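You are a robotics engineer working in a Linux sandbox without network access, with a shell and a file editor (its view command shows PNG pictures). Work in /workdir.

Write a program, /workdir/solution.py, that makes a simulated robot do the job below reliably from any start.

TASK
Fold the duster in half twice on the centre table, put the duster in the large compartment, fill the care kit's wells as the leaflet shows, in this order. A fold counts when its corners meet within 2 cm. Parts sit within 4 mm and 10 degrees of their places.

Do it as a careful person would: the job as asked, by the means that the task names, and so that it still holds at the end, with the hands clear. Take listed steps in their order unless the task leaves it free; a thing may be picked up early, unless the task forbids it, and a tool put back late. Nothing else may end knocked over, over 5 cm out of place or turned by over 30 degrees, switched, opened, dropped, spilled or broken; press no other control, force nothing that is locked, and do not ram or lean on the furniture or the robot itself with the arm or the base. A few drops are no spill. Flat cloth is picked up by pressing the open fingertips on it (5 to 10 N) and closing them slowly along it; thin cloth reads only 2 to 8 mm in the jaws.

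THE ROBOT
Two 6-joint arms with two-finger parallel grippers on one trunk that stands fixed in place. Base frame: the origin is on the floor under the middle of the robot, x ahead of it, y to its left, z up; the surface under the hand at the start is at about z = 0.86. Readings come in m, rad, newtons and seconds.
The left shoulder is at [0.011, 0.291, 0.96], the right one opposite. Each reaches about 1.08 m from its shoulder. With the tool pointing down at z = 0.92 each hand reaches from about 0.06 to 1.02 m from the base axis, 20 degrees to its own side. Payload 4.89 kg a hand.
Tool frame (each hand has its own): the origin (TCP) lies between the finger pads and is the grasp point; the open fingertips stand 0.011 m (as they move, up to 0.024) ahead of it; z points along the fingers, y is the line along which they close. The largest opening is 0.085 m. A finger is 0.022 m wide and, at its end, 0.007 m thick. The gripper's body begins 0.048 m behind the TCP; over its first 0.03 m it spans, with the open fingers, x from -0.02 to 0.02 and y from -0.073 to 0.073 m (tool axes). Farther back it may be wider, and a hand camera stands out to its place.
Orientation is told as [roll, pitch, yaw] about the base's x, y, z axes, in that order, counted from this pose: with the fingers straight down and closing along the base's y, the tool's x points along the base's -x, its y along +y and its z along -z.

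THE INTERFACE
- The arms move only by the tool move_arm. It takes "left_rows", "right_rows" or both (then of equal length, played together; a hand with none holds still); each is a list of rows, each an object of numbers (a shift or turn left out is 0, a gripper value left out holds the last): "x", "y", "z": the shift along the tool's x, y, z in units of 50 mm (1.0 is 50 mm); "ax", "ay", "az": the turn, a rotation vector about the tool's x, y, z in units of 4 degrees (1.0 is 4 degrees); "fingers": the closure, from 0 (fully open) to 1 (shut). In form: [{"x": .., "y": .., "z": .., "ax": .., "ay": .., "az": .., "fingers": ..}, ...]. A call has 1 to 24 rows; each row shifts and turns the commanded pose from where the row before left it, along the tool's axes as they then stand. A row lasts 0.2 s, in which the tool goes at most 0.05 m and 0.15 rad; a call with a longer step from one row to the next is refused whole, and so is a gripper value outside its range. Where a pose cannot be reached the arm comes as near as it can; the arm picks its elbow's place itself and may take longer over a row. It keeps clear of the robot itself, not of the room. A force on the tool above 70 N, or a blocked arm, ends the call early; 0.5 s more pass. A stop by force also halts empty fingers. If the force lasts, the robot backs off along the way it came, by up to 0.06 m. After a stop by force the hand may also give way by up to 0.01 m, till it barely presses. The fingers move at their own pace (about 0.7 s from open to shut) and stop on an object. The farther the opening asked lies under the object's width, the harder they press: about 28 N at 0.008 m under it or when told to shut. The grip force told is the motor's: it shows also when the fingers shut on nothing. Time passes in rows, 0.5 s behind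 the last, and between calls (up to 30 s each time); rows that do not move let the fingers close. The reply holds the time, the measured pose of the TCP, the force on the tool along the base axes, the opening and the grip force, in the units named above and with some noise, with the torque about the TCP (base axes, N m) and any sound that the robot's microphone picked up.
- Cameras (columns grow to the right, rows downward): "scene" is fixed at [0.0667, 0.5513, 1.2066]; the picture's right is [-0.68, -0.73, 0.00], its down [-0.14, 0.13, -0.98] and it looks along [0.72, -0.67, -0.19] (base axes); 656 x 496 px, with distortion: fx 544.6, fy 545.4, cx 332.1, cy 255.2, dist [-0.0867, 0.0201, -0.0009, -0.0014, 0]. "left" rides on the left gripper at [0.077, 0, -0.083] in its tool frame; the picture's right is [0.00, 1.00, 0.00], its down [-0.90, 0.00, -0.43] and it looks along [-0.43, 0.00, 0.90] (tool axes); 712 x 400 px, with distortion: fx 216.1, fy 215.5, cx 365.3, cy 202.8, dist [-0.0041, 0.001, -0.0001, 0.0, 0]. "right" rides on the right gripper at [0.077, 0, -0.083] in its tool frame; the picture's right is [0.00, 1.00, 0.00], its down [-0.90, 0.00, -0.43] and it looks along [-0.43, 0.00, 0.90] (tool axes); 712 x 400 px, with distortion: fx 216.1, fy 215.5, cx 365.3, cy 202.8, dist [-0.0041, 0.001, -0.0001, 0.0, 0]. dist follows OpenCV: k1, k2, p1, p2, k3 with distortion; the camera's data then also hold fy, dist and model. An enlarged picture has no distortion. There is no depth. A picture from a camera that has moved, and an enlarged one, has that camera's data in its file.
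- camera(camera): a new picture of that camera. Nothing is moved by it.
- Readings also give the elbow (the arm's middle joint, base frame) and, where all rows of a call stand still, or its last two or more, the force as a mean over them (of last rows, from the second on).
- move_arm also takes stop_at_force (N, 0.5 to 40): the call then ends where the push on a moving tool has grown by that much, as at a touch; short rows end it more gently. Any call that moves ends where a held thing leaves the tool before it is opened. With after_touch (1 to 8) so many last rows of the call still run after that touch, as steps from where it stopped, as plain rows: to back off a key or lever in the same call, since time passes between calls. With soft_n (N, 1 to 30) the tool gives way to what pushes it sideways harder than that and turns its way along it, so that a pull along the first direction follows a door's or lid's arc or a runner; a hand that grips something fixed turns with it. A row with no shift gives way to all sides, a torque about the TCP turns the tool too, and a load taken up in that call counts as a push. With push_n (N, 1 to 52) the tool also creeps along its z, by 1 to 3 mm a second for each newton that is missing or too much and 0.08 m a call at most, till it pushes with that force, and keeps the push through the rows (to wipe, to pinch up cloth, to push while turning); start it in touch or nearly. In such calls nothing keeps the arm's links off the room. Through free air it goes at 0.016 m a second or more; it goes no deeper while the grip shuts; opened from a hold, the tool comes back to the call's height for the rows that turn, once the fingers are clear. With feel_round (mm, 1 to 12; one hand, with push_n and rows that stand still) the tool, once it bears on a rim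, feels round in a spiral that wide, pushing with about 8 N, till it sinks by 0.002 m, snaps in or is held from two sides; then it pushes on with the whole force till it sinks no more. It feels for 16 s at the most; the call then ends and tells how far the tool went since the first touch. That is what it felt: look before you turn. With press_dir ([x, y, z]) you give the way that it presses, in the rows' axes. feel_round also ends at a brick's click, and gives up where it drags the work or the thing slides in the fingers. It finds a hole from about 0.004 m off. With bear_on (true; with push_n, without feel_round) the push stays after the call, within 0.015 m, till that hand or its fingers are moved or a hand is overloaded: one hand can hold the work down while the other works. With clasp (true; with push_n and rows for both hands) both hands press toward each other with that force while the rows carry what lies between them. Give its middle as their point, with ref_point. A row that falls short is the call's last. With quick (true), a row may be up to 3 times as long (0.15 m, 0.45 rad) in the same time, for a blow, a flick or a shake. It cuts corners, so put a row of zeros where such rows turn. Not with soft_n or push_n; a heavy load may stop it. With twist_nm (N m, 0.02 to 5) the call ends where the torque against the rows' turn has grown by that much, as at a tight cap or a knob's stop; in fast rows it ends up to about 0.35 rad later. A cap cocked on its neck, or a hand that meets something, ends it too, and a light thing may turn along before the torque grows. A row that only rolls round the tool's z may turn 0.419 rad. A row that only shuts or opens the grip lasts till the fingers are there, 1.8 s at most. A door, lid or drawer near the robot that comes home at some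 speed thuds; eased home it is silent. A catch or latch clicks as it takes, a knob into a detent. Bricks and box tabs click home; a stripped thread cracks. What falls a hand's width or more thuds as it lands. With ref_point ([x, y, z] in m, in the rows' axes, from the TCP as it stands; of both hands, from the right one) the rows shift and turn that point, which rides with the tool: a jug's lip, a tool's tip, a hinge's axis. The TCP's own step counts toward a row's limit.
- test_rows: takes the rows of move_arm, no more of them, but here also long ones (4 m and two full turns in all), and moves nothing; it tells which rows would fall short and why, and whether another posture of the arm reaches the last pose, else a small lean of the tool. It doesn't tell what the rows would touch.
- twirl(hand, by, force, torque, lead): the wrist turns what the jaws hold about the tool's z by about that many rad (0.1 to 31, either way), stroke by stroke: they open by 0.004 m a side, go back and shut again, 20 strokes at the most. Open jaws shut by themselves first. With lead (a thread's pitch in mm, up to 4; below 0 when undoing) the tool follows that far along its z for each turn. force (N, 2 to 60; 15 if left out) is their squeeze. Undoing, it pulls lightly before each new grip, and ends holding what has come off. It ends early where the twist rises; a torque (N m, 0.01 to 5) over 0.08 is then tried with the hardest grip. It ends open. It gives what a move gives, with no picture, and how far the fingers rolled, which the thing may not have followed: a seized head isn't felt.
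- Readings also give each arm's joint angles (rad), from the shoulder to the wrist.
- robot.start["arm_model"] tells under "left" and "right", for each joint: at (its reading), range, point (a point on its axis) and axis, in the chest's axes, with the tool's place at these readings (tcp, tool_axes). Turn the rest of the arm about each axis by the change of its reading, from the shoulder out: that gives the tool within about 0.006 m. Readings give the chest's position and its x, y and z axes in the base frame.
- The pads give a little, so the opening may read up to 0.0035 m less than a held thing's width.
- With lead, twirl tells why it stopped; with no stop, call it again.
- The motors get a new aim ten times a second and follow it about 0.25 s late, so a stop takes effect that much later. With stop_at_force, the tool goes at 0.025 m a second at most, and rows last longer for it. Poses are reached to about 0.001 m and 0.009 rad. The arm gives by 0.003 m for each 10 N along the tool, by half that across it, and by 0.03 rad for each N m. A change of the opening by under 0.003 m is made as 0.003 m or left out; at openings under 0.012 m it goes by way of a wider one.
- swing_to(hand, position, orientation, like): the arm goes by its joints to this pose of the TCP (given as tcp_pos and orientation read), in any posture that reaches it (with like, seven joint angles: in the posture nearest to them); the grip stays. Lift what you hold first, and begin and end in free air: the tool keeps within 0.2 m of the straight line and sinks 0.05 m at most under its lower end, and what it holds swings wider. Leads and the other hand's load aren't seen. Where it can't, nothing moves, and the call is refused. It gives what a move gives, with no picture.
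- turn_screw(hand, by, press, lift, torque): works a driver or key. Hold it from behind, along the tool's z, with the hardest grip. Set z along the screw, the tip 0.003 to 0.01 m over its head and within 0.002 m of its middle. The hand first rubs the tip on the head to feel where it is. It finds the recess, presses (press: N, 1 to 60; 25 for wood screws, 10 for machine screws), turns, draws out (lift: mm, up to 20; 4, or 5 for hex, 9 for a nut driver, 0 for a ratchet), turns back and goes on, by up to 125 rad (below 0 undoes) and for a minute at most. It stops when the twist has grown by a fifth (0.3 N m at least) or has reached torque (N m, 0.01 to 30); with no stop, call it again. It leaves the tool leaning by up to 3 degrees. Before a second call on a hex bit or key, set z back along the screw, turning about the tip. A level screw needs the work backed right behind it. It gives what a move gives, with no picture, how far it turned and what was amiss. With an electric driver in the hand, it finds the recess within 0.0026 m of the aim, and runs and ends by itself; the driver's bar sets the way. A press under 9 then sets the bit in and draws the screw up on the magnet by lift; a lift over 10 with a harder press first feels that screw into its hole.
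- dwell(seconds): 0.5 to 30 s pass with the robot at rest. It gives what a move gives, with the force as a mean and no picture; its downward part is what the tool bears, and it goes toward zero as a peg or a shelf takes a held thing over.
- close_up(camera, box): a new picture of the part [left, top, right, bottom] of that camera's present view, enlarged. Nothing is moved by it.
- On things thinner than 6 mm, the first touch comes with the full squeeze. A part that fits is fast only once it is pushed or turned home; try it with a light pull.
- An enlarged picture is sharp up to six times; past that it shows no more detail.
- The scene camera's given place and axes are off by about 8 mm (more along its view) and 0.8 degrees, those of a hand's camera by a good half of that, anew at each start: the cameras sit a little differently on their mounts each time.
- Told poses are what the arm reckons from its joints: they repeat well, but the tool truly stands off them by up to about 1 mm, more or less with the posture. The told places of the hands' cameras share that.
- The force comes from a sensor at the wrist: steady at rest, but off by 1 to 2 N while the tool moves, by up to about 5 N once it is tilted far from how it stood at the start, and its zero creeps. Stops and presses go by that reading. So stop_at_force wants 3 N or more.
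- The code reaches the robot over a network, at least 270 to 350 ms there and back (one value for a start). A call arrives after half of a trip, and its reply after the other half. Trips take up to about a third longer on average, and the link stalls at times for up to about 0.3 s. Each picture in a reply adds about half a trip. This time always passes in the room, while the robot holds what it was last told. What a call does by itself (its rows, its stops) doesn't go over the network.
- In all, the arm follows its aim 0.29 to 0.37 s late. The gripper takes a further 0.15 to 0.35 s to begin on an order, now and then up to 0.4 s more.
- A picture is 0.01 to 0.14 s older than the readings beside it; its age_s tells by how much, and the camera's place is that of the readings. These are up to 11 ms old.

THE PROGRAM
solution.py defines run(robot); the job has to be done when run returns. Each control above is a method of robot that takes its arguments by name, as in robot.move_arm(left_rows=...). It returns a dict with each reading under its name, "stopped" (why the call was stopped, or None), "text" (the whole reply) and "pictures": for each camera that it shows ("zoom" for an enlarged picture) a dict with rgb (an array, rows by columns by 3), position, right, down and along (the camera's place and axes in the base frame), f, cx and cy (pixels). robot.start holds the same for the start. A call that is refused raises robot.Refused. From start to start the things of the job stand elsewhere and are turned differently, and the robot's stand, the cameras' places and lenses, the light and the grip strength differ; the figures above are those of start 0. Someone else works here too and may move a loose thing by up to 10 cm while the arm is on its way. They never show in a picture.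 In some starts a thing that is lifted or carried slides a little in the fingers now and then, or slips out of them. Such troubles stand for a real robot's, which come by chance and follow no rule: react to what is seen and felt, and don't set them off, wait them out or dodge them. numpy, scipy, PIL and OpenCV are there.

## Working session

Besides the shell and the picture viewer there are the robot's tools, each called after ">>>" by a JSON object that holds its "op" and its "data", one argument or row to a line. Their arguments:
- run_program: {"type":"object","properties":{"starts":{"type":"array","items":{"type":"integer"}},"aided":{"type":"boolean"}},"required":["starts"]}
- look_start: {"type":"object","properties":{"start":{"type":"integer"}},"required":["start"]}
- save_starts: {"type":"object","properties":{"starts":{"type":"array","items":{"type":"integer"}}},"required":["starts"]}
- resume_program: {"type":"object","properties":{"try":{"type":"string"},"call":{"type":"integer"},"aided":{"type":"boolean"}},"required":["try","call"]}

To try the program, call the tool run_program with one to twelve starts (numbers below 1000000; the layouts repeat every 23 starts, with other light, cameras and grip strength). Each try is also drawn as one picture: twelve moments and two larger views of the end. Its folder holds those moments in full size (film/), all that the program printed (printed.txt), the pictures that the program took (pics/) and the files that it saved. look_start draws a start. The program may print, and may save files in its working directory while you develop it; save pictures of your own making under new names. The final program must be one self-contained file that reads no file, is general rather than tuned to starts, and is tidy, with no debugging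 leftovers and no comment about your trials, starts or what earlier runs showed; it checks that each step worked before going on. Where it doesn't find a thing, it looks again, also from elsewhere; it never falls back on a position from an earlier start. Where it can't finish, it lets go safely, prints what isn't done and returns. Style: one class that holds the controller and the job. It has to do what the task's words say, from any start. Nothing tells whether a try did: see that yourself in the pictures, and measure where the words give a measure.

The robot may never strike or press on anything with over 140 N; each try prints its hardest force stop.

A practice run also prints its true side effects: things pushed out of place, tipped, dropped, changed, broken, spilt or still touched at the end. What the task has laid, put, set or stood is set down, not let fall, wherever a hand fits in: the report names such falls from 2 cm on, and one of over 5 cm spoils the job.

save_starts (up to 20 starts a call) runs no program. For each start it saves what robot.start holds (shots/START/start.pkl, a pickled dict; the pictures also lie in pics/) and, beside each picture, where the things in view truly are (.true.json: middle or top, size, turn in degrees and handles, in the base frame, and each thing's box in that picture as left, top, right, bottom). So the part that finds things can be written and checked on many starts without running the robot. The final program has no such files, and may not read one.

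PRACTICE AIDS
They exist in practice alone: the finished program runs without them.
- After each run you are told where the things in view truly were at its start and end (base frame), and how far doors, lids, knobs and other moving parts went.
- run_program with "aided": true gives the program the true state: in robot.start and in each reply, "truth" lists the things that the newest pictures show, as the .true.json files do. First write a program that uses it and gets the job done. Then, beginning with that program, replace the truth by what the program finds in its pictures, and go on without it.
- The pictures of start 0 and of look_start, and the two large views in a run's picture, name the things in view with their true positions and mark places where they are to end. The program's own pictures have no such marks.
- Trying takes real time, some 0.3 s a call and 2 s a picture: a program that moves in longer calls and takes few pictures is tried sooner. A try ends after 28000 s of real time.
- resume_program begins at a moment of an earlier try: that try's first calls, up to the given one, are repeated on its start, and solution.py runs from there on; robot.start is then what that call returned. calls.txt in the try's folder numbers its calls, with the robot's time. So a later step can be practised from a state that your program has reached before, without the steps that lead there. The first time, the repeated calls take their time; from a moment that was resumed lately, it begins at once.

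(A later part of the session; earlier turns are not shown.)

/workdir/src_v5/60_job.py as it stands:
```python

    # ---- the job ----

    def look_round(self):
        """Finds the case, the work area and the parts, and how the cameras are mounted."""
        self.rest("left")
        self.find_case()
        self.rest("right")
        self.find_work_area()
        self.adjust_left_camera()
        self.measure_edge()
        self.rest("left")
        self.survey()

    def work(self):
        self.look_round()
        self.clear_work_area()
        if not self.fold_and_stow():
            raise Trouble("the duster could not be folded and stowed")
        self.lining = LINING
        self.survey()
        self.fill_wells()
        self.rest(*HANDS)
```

```bash
cd /workdir; cat src/00_head.py src/10_util.py src/15_cloth.py
```

```text
"""Fold the duster twice, stow it in the care kit and fill the kit's wells."""
import contextlib
import itertools

import cv2
import numpy as np
from scipy import ndimage
from scipy.optimize import least_squares
from scipy.spatial.transform import Rotation

HANDS = ("right", "left")
UP = np.array([0.0, 0.0, 1.0])
TOOL_DOWN = np.diag([-1.0, 1.0, -1.0])
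CORNERS = np.array(list(itertools.product((-1.0, 1.0), repeat=3)))

# Arms and grippers (m).
SIDE = {"right": 1.0, "left": -1.0}
SHOULDER = {"right": np.array([0.06, -0.42, 0.96]), "left": np.array([0.06, 0.42, 0.96])}
UPPER_ARM, FOREARM, WRIST_ASIDE, WRIST_LINK, WRIST_TO_TCP = 0.425, 0.392, 0.134, 0.1, 0.242
STRETCH = 0.803
FULL_OPENING = 0.085
CAMERA_MOUNT = np.array([0.077, 0.0, -0.083])
CAMERA_AXES = np.array([[0.0, -0.903, -0.43], [1.0, 0.0, 0.0], [0.0, -0.43, 0.903]])
CLEAR_SIGHT = np.array([-0.15, 0.0, 0.989])

# Heights (m), and rectangles (near, far, right, left) measured from the middle of the case.
TABLE, BOARD, CASE_FLOOR, PLATE, RIM = 0.86, 0.87, 0.875, 0.89, 0.896
BOARD_SIZE = np.array([0.296, 0.444])
CASE_AREA = (-0.105, 0.105, -0.165, 0.165)
PLATE_AREA = (-0.1, 0.1, -0.16, -0.048)
COMPARTMENT_AREA = (-0.1, 0.1, -0.042, 0.16)
UNSEEN = np.array([1.0, 0.0, TABLE]), np.eye(3), np.array([0.5, 1.0, 0.11])

# The leaflet's parts in its order: the well's place in the case, the cylinders (radius, from, to, colour)
# that make up the part, and whether a lid's seam marks its top.
PARTS = {
    "fret oil": {"well": (0.072, -0.132), "seam": False,
                 "shape": [(0.013, 0.0, 0.054, "yellow"), (0.0088, 0.064, 0.082, "black")]},
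    "polish": {"well": (0.072, -0.076), "seam": False,
               "shape": [(0.017, 0.0, 0.07, "blue"), (0.0088, 0.08, 0.1, "black")]},
    "slide": {"well": (0.024, -0.132), "seam": False, "shape": [(0.012, 0.0, 0.058, "brass")]},
    "brush": {"well": (0.024, -0.076), "seam": False,
              "shape": [(0.0105, 0.0, 0.046, "green"), (0.0113, 0.046, 0.0715, "bristle")]},
    "lube stick": {"well": (-0.024, -0.132), "seam": True, "shape": [(0.009, 0.0, 0.046, "black")]},
    "pin tube": {"well": (-0.024, -0.076), "seam": True, "shape": [(0.011, 0.0, 0.05, "purple")]},
    "wax pot": {"well": (-0.072, -0.132), "seam": True, "shape": [(0.015, 0.0, 0.036, "white")]},
    "pick tin": {"well": (-0.072, -0.076), "seam": True, "shape": [(0.018, 0.0, 0.034, "red")]},
}
WELL_PLAY = 0.0008
CARRY_STEP = 0.016
SEAM = 0.8
SURE, LIKELY = 0.45, 0.22
TAKING_ROOM, LEAVING_ROOM, SAG = 0.014, 0.007, 0.005

# The duster's side, and where it is pinched: how far beside a corner, how far within the hem and from what opening.
DUSTER = 0.293
BESIDE, WITHIN, PINCH_OPENING = 0.016, 0.013, 0.038

# To be clamped, a side juts over the table's edge and keeps a margin from the board; the fingers take it inset from its ends.
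OVERHANG, MARGIN, INSET = 0.02, 0.045, 0.014
CLAMP_OPENING, CLAMP_LEAN = 0.062, 0.93

# How far cloth lags behind sliding fingers, how much farther than it jutted out a hem lands, what a crease adds
# to a folded duster's size, by how much that size may be off, and its thickness.
SLIDE_LAG, LANDING, SPRING, MISFIT, LINING = 0.003, 0.0085, 0.006, 0.015, 0.011

# The fingertips' way (ahead, up, lean) to lay the folded duster in the compartment, from the middle of its floor.
STOW_PATH = (-0.06, 0.185, 0.0), (-0.085, 0.145, 0.0), (-0.005, 0.07, 0.3), (0.035, 0.028, 0.6), (0.047, 0.012, 0.6)

# Ranges of hue (degrees), saturation and brightness, with the grey board as white, and the step in tone
# to be expected at a thing's edge; the most telling colours first.
COLOURS = {
    "blue": ((200, 245), (0.25, 2), (0.1, 9), 0.35),
    "purple": ((255, 305), (0.2, 2), (0.1, 9), 0.35),
    "red": ((-15, 13), (0.35, 2), (0.2, 9), 0.35),
    "green": ((75, 165), (0.15, 2), (0.1, 9), 0.35),
    "yellow": ((40, 66), (0.42, 2), (0.4, 9), 0.3),
    "brass": ((29, 54), (0.52, 2), (-1, 9), 0.35),
    "bristle": ((10, 44), (0.12, 0.55), (-1, 0.78), 0.5),
    "black": ((-99, 999), (-1, 0.42), (-1, 0.7), 0.7),
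    "white": ((-99, 999), (-1, 0.22), (0.8, 9), 0.2),
}


class Trouble(Exception):
    """A step did not work out."""


# Besides a step's own trouble, what is raised where a picture shows nothing to work on.
MISHAPS = Trouble, ValueError, IndexError, cv2.error


def vec(*numbers):
    return np.array(numbers, float)


def unit(v):
    return v / np.maximum(np.linalg.norm(v, axis=-1, keepdims=True), 1e-12)


def heading(angle):
    return vec(np.cos(angle), np.sin(angle), 0.0)


def at_height(point, z):
    return vec(point[0], point[1], z)


def turn(rotation_vector):
    return Rotation.from_rotvec(rotation_vector).as_matrix()


def tool_axes(pointing, closing):
    """The tool's axes, as columns, for a pointing and a closing direction."""
    z = unit(pointing)
    y = unit(closing - np.sum(closing * z, -1, keepdims=True) * z)
    return np.stack([np.cross(y, z), y, z], -1)


def tip_ahead(opening):
    """How far the fingertips stand ahead of the TCP."""
    return np.interp(opening, [0.0, 0.021, 0.042, 0.064, 0.085], [0.024, 0.0235, 0.0215, 0.0175, 0.011])


def project(view, points):
    """Pixels at which a view shows points of the base frame."""
    local = (points - view["position"]) @ view["axes"]
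    depth = np.maximum(local[..., 2], 1e-3)
    x, y = local[..., 0] / depth, local[..., 1] / depth
    k1, k2, p1, p2, k3 = view["dist"]
    r2 = np.minimum(x * x + y * y, 5.0)
    gain = 1 + r2 * (k1 + r2 * (k2 + r2 * k3))
    u = x * gain + 2 * p1 * x * y + p2 * (r2 + 2 * x * x)
    v = y * gain + 2 * p2 * x * y + p1 * (r2 + 2 * y * y)
    return np.stack([u, v], -1) * view["focal"] + view["centre"]


def sample(image, pixels):
    """Bilinear values of an image at a two-dimensional array of pixels."""
    pixels = np.clip(pixels, -10, 4000).astype(np.float32)
    return cv2.remap(image, pixels, None, cv2.INTER_LINEAR, borderMode=cv2.BORDER_CONSTANT)


def box_distance(points, box):
    """Signed distance of points from a box (centre, axes, half sizes)."""
    centre, axes, half = box
    beyond = np.abs((points - centre) @ axes) - half
    return np.linalg.norm(np.maximum(beyond, 0), axis=-1) + np.minimum(beyond.max(-1), 0)


def placed(frame, points):
    """Base-frame places of points given in a level frame (x, y, turn)."""
    return at_height(frame, 0) + points @ turn(frame[2] * UP).T


def in_frame(frame, points):
    return (points - at_height(frame, 0)) @ turn(frame[2] * UP)


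def box_on(frame, area, bottom, top):
    near, far, right, left = area
    return (placed(frame, vec(near + far, right + left, bottom + top) / 2), turn(frame[2] * UP),
            vec(far - near, left - right, top - bottom) / 2)


def freedom(axis, rise=1e-5, lean=1e-4):
    """The shifts and turns, as rows of their likely size, by which a resting part may be off its supposed pose."""
    if axis[2] > 0.99:
        return np.diag([0.02, 0.02, rise]), lean * np.eye(3)[:2]
    tipping = unit(np.cross(axis, UP))
    return np.diag([0.02, 0.02, rise]), np.array([lean * tipping, 0.15 * np.cross(axis, tipping)])


def inside(points, area, margin=0.0):
    near, far, right, left = area
    return ((points[..., 0] > near - margin) & (points[..., 0] < far + margin)
            & (points[..., 1] > right - margin) & (points[..., 1] < left + margin))


def widened(area, by, aside=None):
    aside = by if aside is None else aside
    return area[0] - by, area[1] + by, area[2] - aside, area[3] + aside


def grid(area, step, z):
    near, far, right, left = area
    x, y = np.meshgrid(np.arange(near, far, step), np.arange(right, left, step), indexing="ij")
    return np.stack([x, y, np.full_like(x, z)], -1)


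def pixels_per_metre(view, point):
    return view["focal"][0] / np.maximum((point - view["position"]) @ view["axes"][:, 2], 0.03)


def likeness(view, colour):
    """How well each pixel fits a colour, from 0 to 1."""
    if colour not in view["likeness"]:
        fit, (hue, saturation, brightness) = 1.0, cv2.split(view["hsv"])
        if colour == "black":
            saturation = saturation * np.minimum(brightness / 0.5, 1)
        for channel, (low, high), softness in zip((hue, saturation, brightness), COLOURS[colour][:3], (8, 0.12, 0.25)):
            fit = fit * np.clip(0.5 + np.minimum(channel - low, high - channel) / softness, 0, 1)
        view["likeness"][colour] = fit.astype(np.float32)
    return view["likeness"][colour]


def outline(view, foot, axis, cylinder, count=8, head=None):
    """For arrays of cylinders: points on the outline, their pixels, outward normals and shares of its length.

    What a head (a second cylinder, further up the axis) covers or joins has no share.
    """
    radius, low, high = cylinder[:3]
    eye = view["position"] - foot
    along = np.sum(eye * axis, -1, keepdims=True)
    near = unit(eye - along * axis + 1e-9)
    grazing = np.arccos(np.minimum(radius / np.maximum(np.sum(eye * near, -1, keepdims=True), 1e-9), 1))
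    arc, line = np.linspace(-1, 1, 2 * count, endpoint=False), np.linspace(0, 1, count, endpoint=False)
    angle = np.concatenate([np.where(along > high, np.pi + arc * (np.pi - grazing), -arc * grazing), 0 * line - grazing,
                            np.where(along < low, np.pi - arc * (np.pi - grazing), arc * grazing), 0 * line + grazing], -1)
    height = np.concatenate([0 * arc + high, high + line * (low - high), 0 * arc + low, low + line * (high - low)])
    points = (foot[:, None] + height[:, None] * axis[:, None] + radius * np.cos(angle)[..., None] * near[:, None]
              + radius * np.sin(angle)[..., None] * np.cross(axis, near)[:, None])
    pixels = project(view, points)
    tangent = np.roll(pixels[:, ::2], -1, 1) - pixels[:, ::2]
    points, pixels = points[:, 1::2], pixels[:, 1::2]
    normal = tangent[..., ::-1] * vec(1, -1)
    normal *= np.sign(np.sum(normal * (pixels - pixels.mean(1, keepdims=True)), (1, 2)))[:, None, None]
    length = np.linalg.norm(normal, axis=-1) * ((grazing > 0) | (angle[:, 1::2] != 0))
    share = length / np.maximum(length.sum(1, keepdims=True), 1e-9)
    if head is not None:
        height = height[1::2]
        share = share * ((height < high) | (along > high + np.sum(eye * near, -1, keepdims=True)))
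        for level in np.linspace(head[1], head[2], 3):
            sight = points + ((level - height) / np.maximum(along - height, 1e-3))[..., None] * (view["position"] - points)
            share = share * (np.linalg.norm(sight - (foot + level * axis)[:, None], axis=-1) > head[0] + 0.0005)
    return points, pixels, unit(normal), share


def nearest_edges(image, pixels, normals, reach, tint=None, depth=0.0):
    """The strongest edge along each normal, near ones preferred: its pixel and its steepness.

    Without a tint the image has to brighten there; with one, edges with that tint a depth inside, and not outside, are preferred.
    """
    steps = np.arange(-np.ceil(reach) - 1, np.ceil(reach) + 1.1, 0.5)
    line = pixels[:, None] + steps[:, None] * normals[:, None]
    slope = 2 * np.gradient(sample(image, line), axis=1)
    appeal = 1 / (1 + (steps / reach) ** 2)
    if tint is not None:
        slope = np.linalg.norm(slope, axis=-1)
        within, without = (sample(tint, line + side * depth * normals[:, None]) for side in (-1, 1))
        appeal = appeal * (0.3 + within) * (1.3 - without)
    peak = (slope[:, 1:-1] >= slope[:, :-2]) & (slope[:, 1:-1] > slope[:, 2:])
    best = 1 + np.argmax(peak * (np.sqrt(np.maximum(slope, 0)) * appeal)[:, 1:-1], 1)
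    before, at, after = (slope[np.arange(len(best)), best + k] for k in (-1, 0, 1))
    offset = steps[best] + np.clip(0.25 * (before - after) / np.minimum(before - 2 * at + after, -1e-9), -0.5, 0.5)
    return pixels + offset[:, None] * normals, at * peak.any(1) * (np.abs(offset) <= reach)


def cloth_mask(colours, clipped, shown):
    """The largest patch that is redder than the wood, cut out along its sharpest border; None if there is none.

    The larger the share of the picture whose red is clipped, the more the lack of blue counts instead.
    """
    yellow = 0.12 + 0.4 * min(8 * clipped, 1)
    redness = colours @ np.float32([1, yellow - 1.35, 0.35 - yellow])
    smooth = cv2.blur(redness, (9, 9))[shown]
    wood, peak = np.percentile(smooth, (50, 99))
    wood = np.median(smooth[smooth <= (wood + peak) / 2])
    contrast = np.median(smooth[smooth >= 0.6 * wood + 0.4 * peak]) - wood
    level = (redness - wood) / max(contrast, 1e-3)
    labels, count = ndimage.label(ndimage.binary_opening((level > 0.55) & shown, iterations=5))
    if count == 0 or contrast < 0.1:
        return None
    core = labels == 1 + np.argmax(np.bincount(labels.ravel())[1:])
    table = ndimage.binary_erosion(level < 0.25, iterations=2) | ~shown | (ndimage.distance_transform_edt(~core) > 45)
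    image = np.dstack([np.clip(60 + 130 * level, 0, 255).astype(np.uint8)] * 3)
    flooded = cv2.watershed(image, np.where(core, 2, table).astype(np.int32))
    return ndimage.binary_opening(ndimage.binary_fill_holes(flooded == 2), iterations=2)


def border_of(mask):
    """Points round a mask (row, column, 0), anticlockwise and one cell apart."""
    contour = max(cv2.findContours(mask.astype(np.uint8), cv2.RETR_EXTERNAL, cv2.CHAIN_APPROX_NONE)[0], key=len)
    points = ndimage.gaussian_filter1d(contour[:, 0, ::-1].astype(float), 1.5, axis=0, mode="wrap")
    points = np.vstack([points, points[0]])
    along = np.concatenate([[0], np.cumsum(np.linalg.norm(np.diff(points, axis=0), axis=1))])
    steps = np.arange(0, along[-1], 1.0)
    points = np.stack([np.interp(steps, along, points[:, 0]), np.interp(steps, along, points[:, 1]), 0 * steps], 1)
    return points + np.cross(unit(np.roll(points, -2, 0) - np.roll(points, 2, 0)), UP)


def stretch_of(border, first, last):
    """The border's points from one index to another, either way round."""
    way = 1 if last > first else -1
    return border[np.arange(first, last + way, way) % len(border)]


def line_through(points):
    """The middle and the direction of a row of points, and how far they stray from that line."""
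    middle = points.mean(0)
    _, spread, axes = np.linalg.svd(points - middle, full_matrices=False)
    return middle, axes[0] * np.sign(axes[0] @ (points[-1] - points[0])), spread[1] / np.sqrt(len(points))


def corners_of(border):
    """The border's sharp outward turns: where their sides meet, the ways along them and how square they are (0 to 1)."""
    before, after = unit(border - np.roll(border, 12, 0)), unit(np.roll(border, -12, 0) - border)
    turning = np.arctan2(np.cross(before, after)[:, 2], np.sum(before * after, 1))
    corners = []
    for index in np.flatnonzero((turning > 0.6) & (turning == ndimage.maximum_filter1d(turning, 25, mode="wrap"))):
        (a, back, wavy), (b, on, wavier) = (line_through(stretch_of(border, index + 6 * way, index + 36 * way)) for way in (-1, 1))
        angle = np.arccos(np.clip(back @ on, -1, 1))
        point = a + back * np.cross(b - a, on)[2] / np.cross(back, on)[2] if 0.5 < angle < 2.3 else border[index]
        gap = np.linalg.norm(point - border[index])
        square = np.exp(-((angle - np.pi / 2) / 0.35) ** 2 - (wavy ** 2 + wavier ** 2) / 0.0012 ** 2 - (gap / 0.009) ** 2)
        corners.append({"index": index, "point": point if gap < 0.008 else border[index], "sides": {-1: back, 1: on},
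                        "inward": np.cross(UP, unit(before[index] + after[index])), "square": square})
    return corners


def straight_run(border, index, way):
    """Over how many points the border runs straight on from an index."""
    points = stretch_of(border, index + 4 * way, index + 310 * way) - border[(index + 4 * way) % len(border)]
    for count in range(20, len(points), 2):
        if np.abs(np.cross(points[:count], unit(points[count]))[:, 2]).max() > 0.003 + 0.00003 * count:
            break
    return 4 + np.argmax(points[:count] @ unit(points[count // 2]) - np.abs(np.cross(points[:count], unit(points[3 * count // 4]))[:, 2]))


def rectangle_round(border):
    """The corners of the smallest rectangle round a border, anticlockwise."""
    corners = cv2.boxPoints(cv2.minAreaRect(np.float32(1000 * border[:, :2]))) / 1000
    corners = np.column_stack([corners, np.full(4, border[0, 2])])
    return corners[np.argsort(np.arctan2(*(corners - corners.mean(0)).T[1::-1]))]


def measured_side(border, ends):
    """Moves the rough ends of a side to where its line meets those of the sides next to it; also tells its worst flaw."""
    ends = np.array(ends)
    for _ in range(4):
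        along = unit(ends[1] - ends[0])
        inward, flaws = np.cross(along, UP), []
        for end, way in zip(ends, (along, -along)):
            s, t = (border - end) @ way, (border - end) @ inward
            hem, side = t[(s > 0.018) & (s < 0.05) & (np.abs(t) < 0.04)], s[(t > 0.018) & (t < 0.055) & (np.abs(s) < 0.04)]
            if min(len(hem), len(side)) < 8:
                return ends, np.inf
            end += np.median(hem) * inward + np.median(side) * way
            flaws += [np.linalg.norm(border - end, axis=1).min(), 2 * hem.std(), 2 * side.std()]
    return ends, max(flaws)
```

```bash
cd /workdir; cat src/20_motion.py src/60_job.py src/dbg.py e17.py main.py 2>/dev/null; ls src
```

```text
class CareKitJob:
    """The controller and the job."""

    def __init__(self, robot):
        self.robot = robot
        self.state = dict(robot.start)
        self.aim = {hand: self.pose(hand) for hand in HANDS}
        self.mount = {hand: np.zeros(6) for hand in HANDS}
        self.fixtures = {"table": [(vec(1.0, 0.0, TABLE - 0.5), np.eye(3), vec(0.6, 2.0, 0.5))]}
        self.white = {hand: None for hand in HANDS}
        self.case = None
        self.bench = None
        self.board = None
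        self.zone = None
        self.lining = 0.0
        self.seated = set()
        self.grip = None
        self.parts = {}
        self.load = {hand: None for hand in HANDS}
        self.folds = 0
        self.spreads = 0
        self.stowings = 0
        self.stowed = False
        self.failed = []
        self.dice = np.random.default_rng(0)

    # ---- readings and plain motion ----

    def call(self, control, **arguments):
        try:
            reply = getattr(self.robot, control)(**arguments)
        except self.robot.Refused as refusal:
            raise Trouble(f"a call was refused: {refusal}") from refusal
        self.state.update(reply)
        return reply

    def pose(self, hand):
        axes = Rotation.from_euler("xyz", self.state[hand + "_orientation"]).as_matrix() @ TOOL_DOWN
        return vec(*self.state[hand + "_tcp_pos"]), axes

    def width(self, hand):
        return self.state[hand + "_grip_width"]

    def play(self, paths, opening=None, **options):
        """Runs paths of equal length (hand: positions, axes); returns why they stopped, if they did."""
        rows = {}
        for hand, (points, axes) in paths.items():
            before = np.concatenate([[self.aim[hand][1]], axes[:-1]])
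            steps = np.diff(points, axis=0, prepend=[self.aim[hand][0]])
            shifts = np.einsum("nij,ni->nj", before, steps) / 0.05
            turns = Rotation.from_matrix(before.transpose(0, 2, 1) @ axes).as_rotvec(degrees=True) / 4
            rows[hand] = [dict(zip(("x", "y", "z", "ax", "ay", "az"), map(float, row)))
                          for row in np.hstack([shifts, turns])]
            if opening is not None:
                for row, value in zip(rows[hand], np.broadcast_to(opening, len(points))):
                    row["fingers"] = float(np.clip(1 - value / FULL_OPENING, 0, 1))
        stop = None
        for first in range(0, len(points), 24):
            reply = self.call("move_arm", **{hand + "_rows": rows[hand][first:first + 24] for hand in rows}, **options)
            stop = reply["stopped"] or ("out of reach" if "out of reach" in reply["text"] else None)
            if stop:
                break
        for hand, (points, axes) in paths.items():
            measured = self.pose(hand)
            strayed = np.linalg.norm(measured[0] - points[-1]) > 0.0025 or np.abs(measured[1] - axes[-1]).max() > 0.03
            self.aim[hand] = measured if stop or strayed else (points[-1], axes[-1])
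        return stop

    def trace(self, ways, step=0.045, swing=0.13):
        """Row poses from the present aims through waypoints (each hand: pose), clear of the wrist's end stops."""
        now = {hand: self.aim[hand] for hand in ways[0]}
        pieces = {hand: [] for hand in now}
        for way in ways:
            ends, count = {}, 1
            for hand, (point, axes) in way.items():
                both = np.array([now[hand][0], point]), np.array([now[hand][1], axes])
                roll = self.skeleton(hand, *both)["roll"]
                ends[hand] = both[0], both[1][:, :, 2], roll
                angle = max(Rotation.from_matrix(both[1][0].T @ axes).magnitude(), abs(roll[1] - roll[0]))
                count = max(count, int(np.ceil(max(np.linalg.norm(point - both[0][0]) / step, angle / swing) - 1e-6)))
            while True:
                share = np.linspace(0, 1, count + 1)[:, None]
                piece = {hand: self.rolled(hand, *(e[0] + share * (e[1] - e[0]) for e in ends[hand])) for hand in way}
                fastest = max(Rotation.from_matrix(axes[:-1].transpose(0, 2, 1) @ axes[1:]).magnitude().max()
                              for _, axes in piece.values())
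                if fastest < 0.147 or count > 200:
                    break
                count += 1
            for hand, (points, axes) in piece.items():
                arm = self.skeleton(hand, points, axes)
                points = points - np.maximum(arm["stretch"] - STRETCH - 0.004, 0)[:, None] * unit(arm["root"] - SHOULDER[hand])
                pieces[hand].append((points[1:], axes[1:]))
            now = way
        return {hand: tuple(np.concatenate(column) for column in zip(*pieces[hand])) for hand in pieces}

    def move(self, ways, step=0.045, opening=None, **options):
        return self.play(self.trace(ways, step), opening, **options)

    def shift(self, hands, by, **options):
        return self.move([{hand: (self.aim[hand][0] + by, self.aim[hand][1]) for hand in hands}], **options)

    def stay(self, hands, rows, opening=None, **options):
        return self.play({hand: tuple(np.repeat([a], rows, 0) for a in self.aim[hand]) for hand in hands},
                         opening, **options)

    # ---- arm model and clearances ----

    @staticmethod
    def skeleton(hand, points, axes):
        """The arm's joints, its stretch and the wrist's roll for arrays of tool poses."""
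        pointing = axes[..., 2]
        wrist = points - WRIST_TO_TCP * pointing
        out = wrist - SHOULDER[hand]
        aside = np.arcsin(WRIST_ASIDE / np.maximum(np.hypot(out[:, 0], out[:, 1]), 0.2))
        azimuth = np.arctan2(out[:, 1], out[:, 0]) - SIDE[hand] * aside
        ahead = np.stack([np.cos(azimuth), np.sin(azimuth), 0 * azimuth], -1)
        across = np.cross(UP, ahead)
        link = unit(np.cross(pointing, across))
        knuckle = wrist - WRIST_LINK * link
        root = knuckle - SIDE[hand] * WRIST_ASIDE * across
        span = root - SHOULDER[hand]
        stretch = np.linalg.norm(span, axis=-1)
        along = (stretch ** 2 + UPPER_ARM ** 2 - FOREARM ** 2) / (2 * stretch)
        rise = np.sqrt(np.maximum(UPPER_ARM ** 2 - along ** 2, 0))
        elbow = SHOULDER[hand] + along[:, None] * unit(span) + rise[:, None] * np.cross(unit(span), across)
        side = np.cross(pointing, link)
        roll = np.arctan2(-np.sum(axes[..., 0] * side, -1), -np.sum(axes[..., 0] * link, -1))
        return {"wrist": wrist, "link": link, "side": side, "knuckle": knuckle, "root": root, "elbow": elbow,
                "aside": knuckle - root, "stretch": stretch, "roll": roll, "skew": np.abs(np.sum(pointing * across, -1))}

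    def rolled(self, hand, points, pointing, roll):
        """Tool poses from positions, pointing directions and the wrist's roll."""
        pointing = unit(pointing)
        arm = self.skeleton(hand, points, np.stack([pointing] * 3, -1))
        x = -np.cos(roll) * arm["link"] - np.sin(roll) * arm["side"]
        return points, np.stack([x, np.cross(pointing, x), pointing], -1)

    def reachable(self, hand, points, axes, stretch=STRETCH):
        arm = self.skeleton(hand, points, axes)
        return ((arm["stretch"] < stretch) & (arm["stretch"] > 0.175) & (np.abs(arm["roll"]) < 2.95)
                & (arm["skew"] < 0.9) & (arm["link"][:, 2] > -0.9))

    @staticmethod
    def finger_balls(opening):
        """Balls (x, y, z, radius in the tool frame) that outline the two fingers' ends."""
        half, tip = opening / 2, tip_ahead(opening)
        outline = [(0.0, 0.0), (0.007, 0.0), (0.0125, 0.007), (0.0125, 0.022), (0.0125, 0.036), (0.0, 0.012), (0.0, 0.025)]
        return np.array([(x, s * (half + y), tip - back, 0.0)
                         for s in (-1, 1) for y, back in outline for x in (-0.011, 0.0, 0.011)])

    @staticmethod
    def hand_balls(opening):
        """Balls that outline the linkage, the gripper's body and the camera."""
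        half, tip = opening / 2, tip_ahead(opening)
        bend = 0.05 + 0.08 * opening
        links = [(x, s * y, z, 0.011) for s in (-1, 1) for x in (-0.008, 0.008) for y, z in (
            (half + 0.004, tip - 0.046), (half + 0.022, tip - 0.051), ((half + 0.022 + bend) / 2, tip - 0.07),
            (bend + 0.002, tip - 0.09))]
        body = [(0, -0.012, -0.066, 0.02), (0, 0.012, -0.066, 0.02), (0, -0.024, -0.087, 0.02), (0, 0.024, -0.087, 0.02),
                (-0.04, 0, -0.096, 0.021), (0.081, -0.008, -0.099, 0.022), (0.081, 0.008, -0.099, 0.022),
                (0.055, 0, -0.113, 0.012)]
        return np.array(links + body + [(0, 0, z, 0.043) for z in np.arange(-0.118, -0.28, -0.035)])

    def balls(self, hand, points, axes, opening, fingers=True, loaded=True):
        """Centres (pose, ball, 3) and radii of the balls that cover hand, load and arm."""
        local = [self.hand_balls(opening)]
        if fingers:
            local.append(self.finger_balls(opening))
            if loaded and self.load[hand] is not None:
                local.append(self.load[hand])
        local = np.vstack(local)
        arm = self.skeleton(hand, points, axes)
        bones = [(arm["wrist"], arm["knuckle"], (-0.2, 0.35, 0.7, 1.0), 0.046),
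                 (arm["knuckle"], arm["root"], (0.33, 0.66, 1.0, 1.2), 0.046),
                 (arm["root"], arm["elbow"], np.arange(0.12, 0.9, 0.12), 0.046),
                 (arm["elbow"], arm["elbow"] + arm["aside"], (0.0, 0.5, 1.1), 0.07),
                 (arm["elbow"] + arm["aside"], SHOULDER[hand] + arm["aside"], (0.2, 0.4, 0.6), 0.065)]
        joints = np.stack([a + share * (b - a) for a, b, shares, _ in bones for share in shares], 1)
        centres = np.concatenate([points[:, None] + local[:, :3] @ axes.transpose(0, 2, 1), joints], 1)
        return centres, np.concatenate([local[:, 3], [radius for *_, shares, radius in bones for _ in shares]])

    def distance(self, points, skip=()):
        """Signed distance of points from the known fixtures and parts."""
        nearest = np.full(points.shape[:-1], np.inf)
        for name, (solid, *hollows) in self.fixtures.items():
            if name not in skip:
                gaps = [box_distance(points, solid)] + [-box_distance(points, hollow) for hollow in hollows]
                nearest = np.minimum(nearest, np.max(gaps, 0))
        for name, part in self.parts.items():
            if name not in skip:
                nearest = np.minimum(nearest, self.part_distance(name, part, points))
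        return nearest

    def part_distance(self, name, part, points):
        along = (points - part["foot"]) @ part["axis"]
        radial = np.sqrt(np.maximum(np.sum((points - part["foot"]) ** 2, -1) - along ** 2, 0))
        nearest = np.inf
        for radius, low, high, _ in PARTS[name]["shape"]:
            a, b = radial - radius, np.maximum(low - along, along - high)
            nearest = np.minimum(nearest, np.hypot(np.maximum(a, 0), np.maximum(b, 0)) + np.minimum(np.maximum(a, b), 0))
        return nearest

    def clearance(self, hand, points, axes, opening, skip=(), loaded=True):
        centres, radii = self.balls(hand, points, axes, opening, loaded=loaded)
        return (self.distance(centres, skip) - radii).min(-1)

    @staticmethod
    def gap_between(first, second):
        """The gap between two sets of balls (centres, radii), pose by pose."""
        (a, ra), (b, rb) = first, second
        squares = np.sum(a * a, -1)[:, :, None] + np.sum(b * b, -1)[:, None] - 2 * a @ b.transpose(0, 2, 1)
        return (np.sqrt(np.maximum(squares, 0)) - ra[:, None] - rb).min((1, 2))

    def arms_apart(self, right, left, opening=0.04):
        """The gap between the two arms for pairs of poses."""
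        return self.gap_between(*(self.balls(hand, *poses, opening, fingers=False) for hand, poses in zip(HANDS, (right, left))))

    def apart_from_other(self, hand, points, axes):
        poses = {other: tuple(a[None] for a in self.aim[other]) for other in HANDS}
        poses[hand] = points, axes
        return self.arms_apart(poses["right"], poses["left"], FULL_OPENING)

    # ---- planned motion ----

    @staticmethod
    def leanings(axes, most=1.0):
        """The given tool axes leant in all directions, least lean first, and the angles of lean."""
        vectors = np.array([np.zeros(3)] + [angle * heading(direction) for angle in np.arange(0.1, most + 0.01, 0.1)
                                            for direction in np.arange(12) * np.pi / 6])
        return turn(vectors) @ axes, np.linalg.norm(vectors, axis=1)

    def within_reach(self, hand, point, axes):
        """The pose at a point with the least lean from the given axes that the arm reaches."""
        leant, _ = self.leanings(axes)
        good = self.reachable(hand, np.broadcast_to(point, (len(leant), 3)), leant, STRETCH - 0.004)
        return point, leant[np.argmax(good)]

    def travel(self, goals, opening=None, skip=(), margin=0.012, step=0.045):
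        """Takes one or both hands to poses on the lowest way that is clear of everything."""
        size = {hand: max(self.width(hand), opening or 0.0) for hand in goals}
        best = None
        for height, back in [(0, 0)] + list(itertools.product((*np.arange(0.93, 1.05, 0.015), 1.08, 1.13, 1.19), (0.0, 0.1))):
            def over(hand, pose):
                home = unit(at_height(SHOULDER[hand] - pose[0], 0))
                return self.within_reach(hand, at_height(pose[0] + back * home, max(pose[0][2], height)), pose[1])
            ways = [{hand: over(hand, poses[hand]) for hand in goals} for poses in (self.aim, goals)] if height else []
            fine = self.trace(ways + [goals], 0.012, 0.06)
            score = np.inf
            for hand, path in fine.items():
                gaps = self.clearance(hand, *path, size[hand], skip)
                travelled = np.cumsum(np.linalg.norm(np.diff(path[0], axis=0, prepend=path[0][:1]), axis=1))
                wanted = np.minimum(gaps[0] + 0.1 * travelled, gaps[-1] + 0.1 * (travelled[-1] - travelled)) - 0.002
                score = min(score, (gaps - np.minimum(wanted, margin)).min())
                if not self.reachable(hand, *path, STRETCH + 0.006).all():
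                    score = min(score, -0.05)
            apart = (self.arms_apart(fine["right"], fine["left"]) if len(goals) == 2
                     else self.apart_from_other(hand, *fine[hand]))
            score = min(score, apart.min() - min(0.01, apart[0], apart[-1]))
            if best is None or score > best[0]:
                best = score, ways
            if score >= 0:
                break
        if best[0] < 0.004 - margin:
            raise Trouble("no clear way for the arm")
        stop = self.move(best[1] + [goals], step, opening)
        if stop:
            raise Trouble("the arm was stopped: " + stop)

    def let_all_go(self):
        """Lowers a hand that still holds something till it touches, opens it, and lifts low hands clear."""
        self.fixtures.pop("unseen", None)
        self.grip = self.load["right"] = None
        for hand in HANDS:
            self.aim[hand] = self.pose(hand)
            if self.state[hand + "_grip_force"] > 1 and self.width(hand) > 0.0014:
                self.shift([hand], (TABLE - self.aim[hand][0][2]) * UP, step=0.005, stop_at_force=4)
            point, axes = self.aim[hand]
            if point[2] < 1.02:
                self.stay([hand], 3, min(self.width(hand) + 0.012, FULL_OPENING))
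                self.move([{hand: self.within_reach(hand, at_height(point, 1.02), axes)}], 0.02)

    def rest_pose(self, hand):
        return vec(0.45, -SIDE[hand] * 0.36, 1.17), TOOL_DOWN

    def rest(self, *hands):
        away = {hand: self.rest_pose(hand) for hand in hands
                if np.linalg.norm(self.aim[hand][0] - self.rest_pose(hand)[0]) > 0.02}
        if away:
            self.travel(away)


    # ---- the job ----

    def learn_case(self):
        self.rest("left")
        self.find_case()
        self.rest("right")

    def learn_work_area(self):
        self.find_work_area()
        self.adjust_left_camera()
        self.measure_edge()
        self.rest("left")

    def withdraw(self):
        self.rest(*HANDS)

    def persist(self, step):
        """Does a step, and takes it up again with free hands if it breaks off; tells whether it came to its end."""
        for _ in range(3):
            try:
                step()
                return True
            except MISHAPS as mishap:
                print("Broken off:", mishap)
                log("BROKEN", __import__("traceback").format_exc()[-150:])
                with contextlib.suppress(*MISHAPS):
                    self.let_all_go()
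                    self.withdraw()
        return False

    def work(self):
        """Does the steps in their order, as far as they go, and prints what is not done."""
        for step in (self.learn_case, self.learn_work_area, self.survey, self.clear_work_area, self.fold_and_stow, self.fill_wells):
            if not self.persist(step):
                break
        self.persist(self.withdraw)
        undone = ["the duster is not folded twice"] if self.folds < 2 else []
        undone += [] if self.stowed else ["the duster is not seen lying folded in the large compartment"]
        undone += [f"the {name} is not in its well" for name in PARTS if name not in self.seated]
        print("Not done: " + "; ".join(undone) + "." if undone else "Done.")


def run(robot):
    CareKitJob(robot).work()

import pickle, time, sys
_log = open('log.txt', 'w');_job=[];_dump=open('views.pkl','wb');LIMIT=[900]
def log(*a):
    _log.write('%4.0f '%(_job[0].state['time_s'] if _job else 0)+' '.join(str(np.round(x, 3 if np.abs(x).max()<1.5 else 1).tolist()) if isinstance(x, (np.ndarray, np.floating, float)) else str(x).replace('\n',' ')[:150] for x in a) + '\n'); _log.flush()
def thing(s, name):
    for t in s.state.get('truth', []):
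        if t['name'] == name: s.__dict__.setdefault('_seen', {})[name] = t
    return s.__dict__.get('_seen', {}).get(name)
TN=dict(zip(PARTS,['fret oil bottle','polish bottle','guitar slide','dusting brush','lube stick','bridge pin tube','wax pot','pick tin']))
def _err(s,name,part):
    t=[t for t in s.state.get('truth', []) if t['name']==TN[name]]
    if not t:return 'err ?'
    return 'err %s tilt %s/%.0f'%(np.round((part['foot']+part['axis']*s.length(name)/2-t[0]['centre'])*1000,1).tolist(),t[0]['tilt'],np.degrees(np.arccos(np.clip(part['axis'][2],-1,1))))
CareKitJob.err=_err
_init=CareKitJob.__init__
def _i(s,r):_init(s,r);_job.append(s)
CareKitJob.__init__=_i
_call=CareKitJob.call
def _c(s,control,**k):
    if s.state['time_s']-s.robot.start['time_s']>LIMIT[0]:raise RuntimeError('time limit')
    r=_call(s,control,**k)
    if 'out of reach' in r['text'] or (r['stopped'] and 'stop_at_force' not in k):
        log('STOP',r['stopped'],[l[:140] for l in r['text'].split('\n') if 'reach' in l][:1],[(round(float(a['stretch'][0]),3),round(float(a['roll'][0]),2)) for a in (s.skeleton(h,*(x[None] for x in s.pose(h))) for h in HANDS)])
    return r
CareKitJob.call=_c
_view=CareKitJob.view_of;_n=[0]
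def _v(s,hand,picture):
    v=_view(s,hand,picture);f=sys._getframe(2);by=[]
    while f and len(by)<3:by.append(f.f_code.co_name);f=f.f_back
    d={k:v[k] for k in('hand','told','focal','centre','dist','tool','opening')};d['png']=cv2.imencode('.png',np.ascontiguousarray(v['rgb']),[cv2.IMWRITE_PNG_COMPRESSION,1])[1]
    pickle.dump(dict(view=d,by=by,t=s.state['time_s'],truth=s.state.get('truth'),job={k:x for k,x in s.__dict__.items() if k not in('robot','state','_seen') and not callable(x)},state={k:x for k,x in s.state.items() if k not in('pictures','truth','text')}),_dump);_dump.flush()
    return v
CareKitJob.view_of=_v

def _note(s,tag):
    d=thing(s,'duster');o=0
    f=lambda P:' '.join('(%d,%d,%d)'%tuple(np.round(s.off_corner(vec(*p))*1000)) for p in P)
    log(tag,d['lies_open'],f(d['own_corners']),'| tips',f(s.tips()),'w',vec(s.width('right'),s.width('left'))*1000+1e-3,'%d/%d'%tuple(s.state[h+'_grip_force'] for h in HANDS))
CareKitJob.note=_note
def _cerr(s,pts):
    C=np.array(thing(s,'duster')['own_corners'])[:,:2];D=np.linalg.norm(pts[:,None,:2]-C,axis=-1)
    return ' '.join('c%d:%d'%(d.argmin(),d.min()*1000) for d in D)+' span %d'%(np.linalg.norm(pts[1]-pts[0])*1000)
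CareKitJob.cloth_err=_cerr

def _crerr(s,pts):
    C=np.array(thing(s,'duster')['own_corners'])[:,:2];n=np.cross(UP,unit(pts[1]-pts[0]))[:2]
    return 'side '+str(np.round((C-pts[0,:2])@n*1000).astype(int).tolist())+' span %d'%(np.linalg.norm(pts[1]-pts[0])*1000)
CareKitJob.crease_err=_crerr
def _serr(s,ends):
    C=np.array(thing(s,'duster')['own_corners']);o=[]
    for e in ends:o.append(np.round((C[np.linalg.norm((C-e)[:,:2],axis=1)<.03]-at_height(e,TABLE))*1000).astype(int).tolist())
    return 'true-seen '+str(o).replace(' ','')
CareKitJob.side_err=_serr
def guarded(f):
    def run(robot):
        import traceback
        try:f(robot)
        except Exception:_log.write(traceback.format_exc()[-700:]);_log.flush()
    return run
@guarded
def run(robot):
    s=CareKitJob(robot);LIMIT[0]=1500
    _c=s.call;s._seen={}
    def call(control,**k):
        r=_c(control,**k)
        for t in r.get('truth') or []:s._seen[t['name']]=t
        return r
    s.call=call
    s.work();log('FINISHED',len(s.seated));s.note('END')
00_head.py
10_util.py
15_cloth.py
20_motion.py
30_camera.py
40_parts.py
50_duster.py
60_job.py
dbg.py
```

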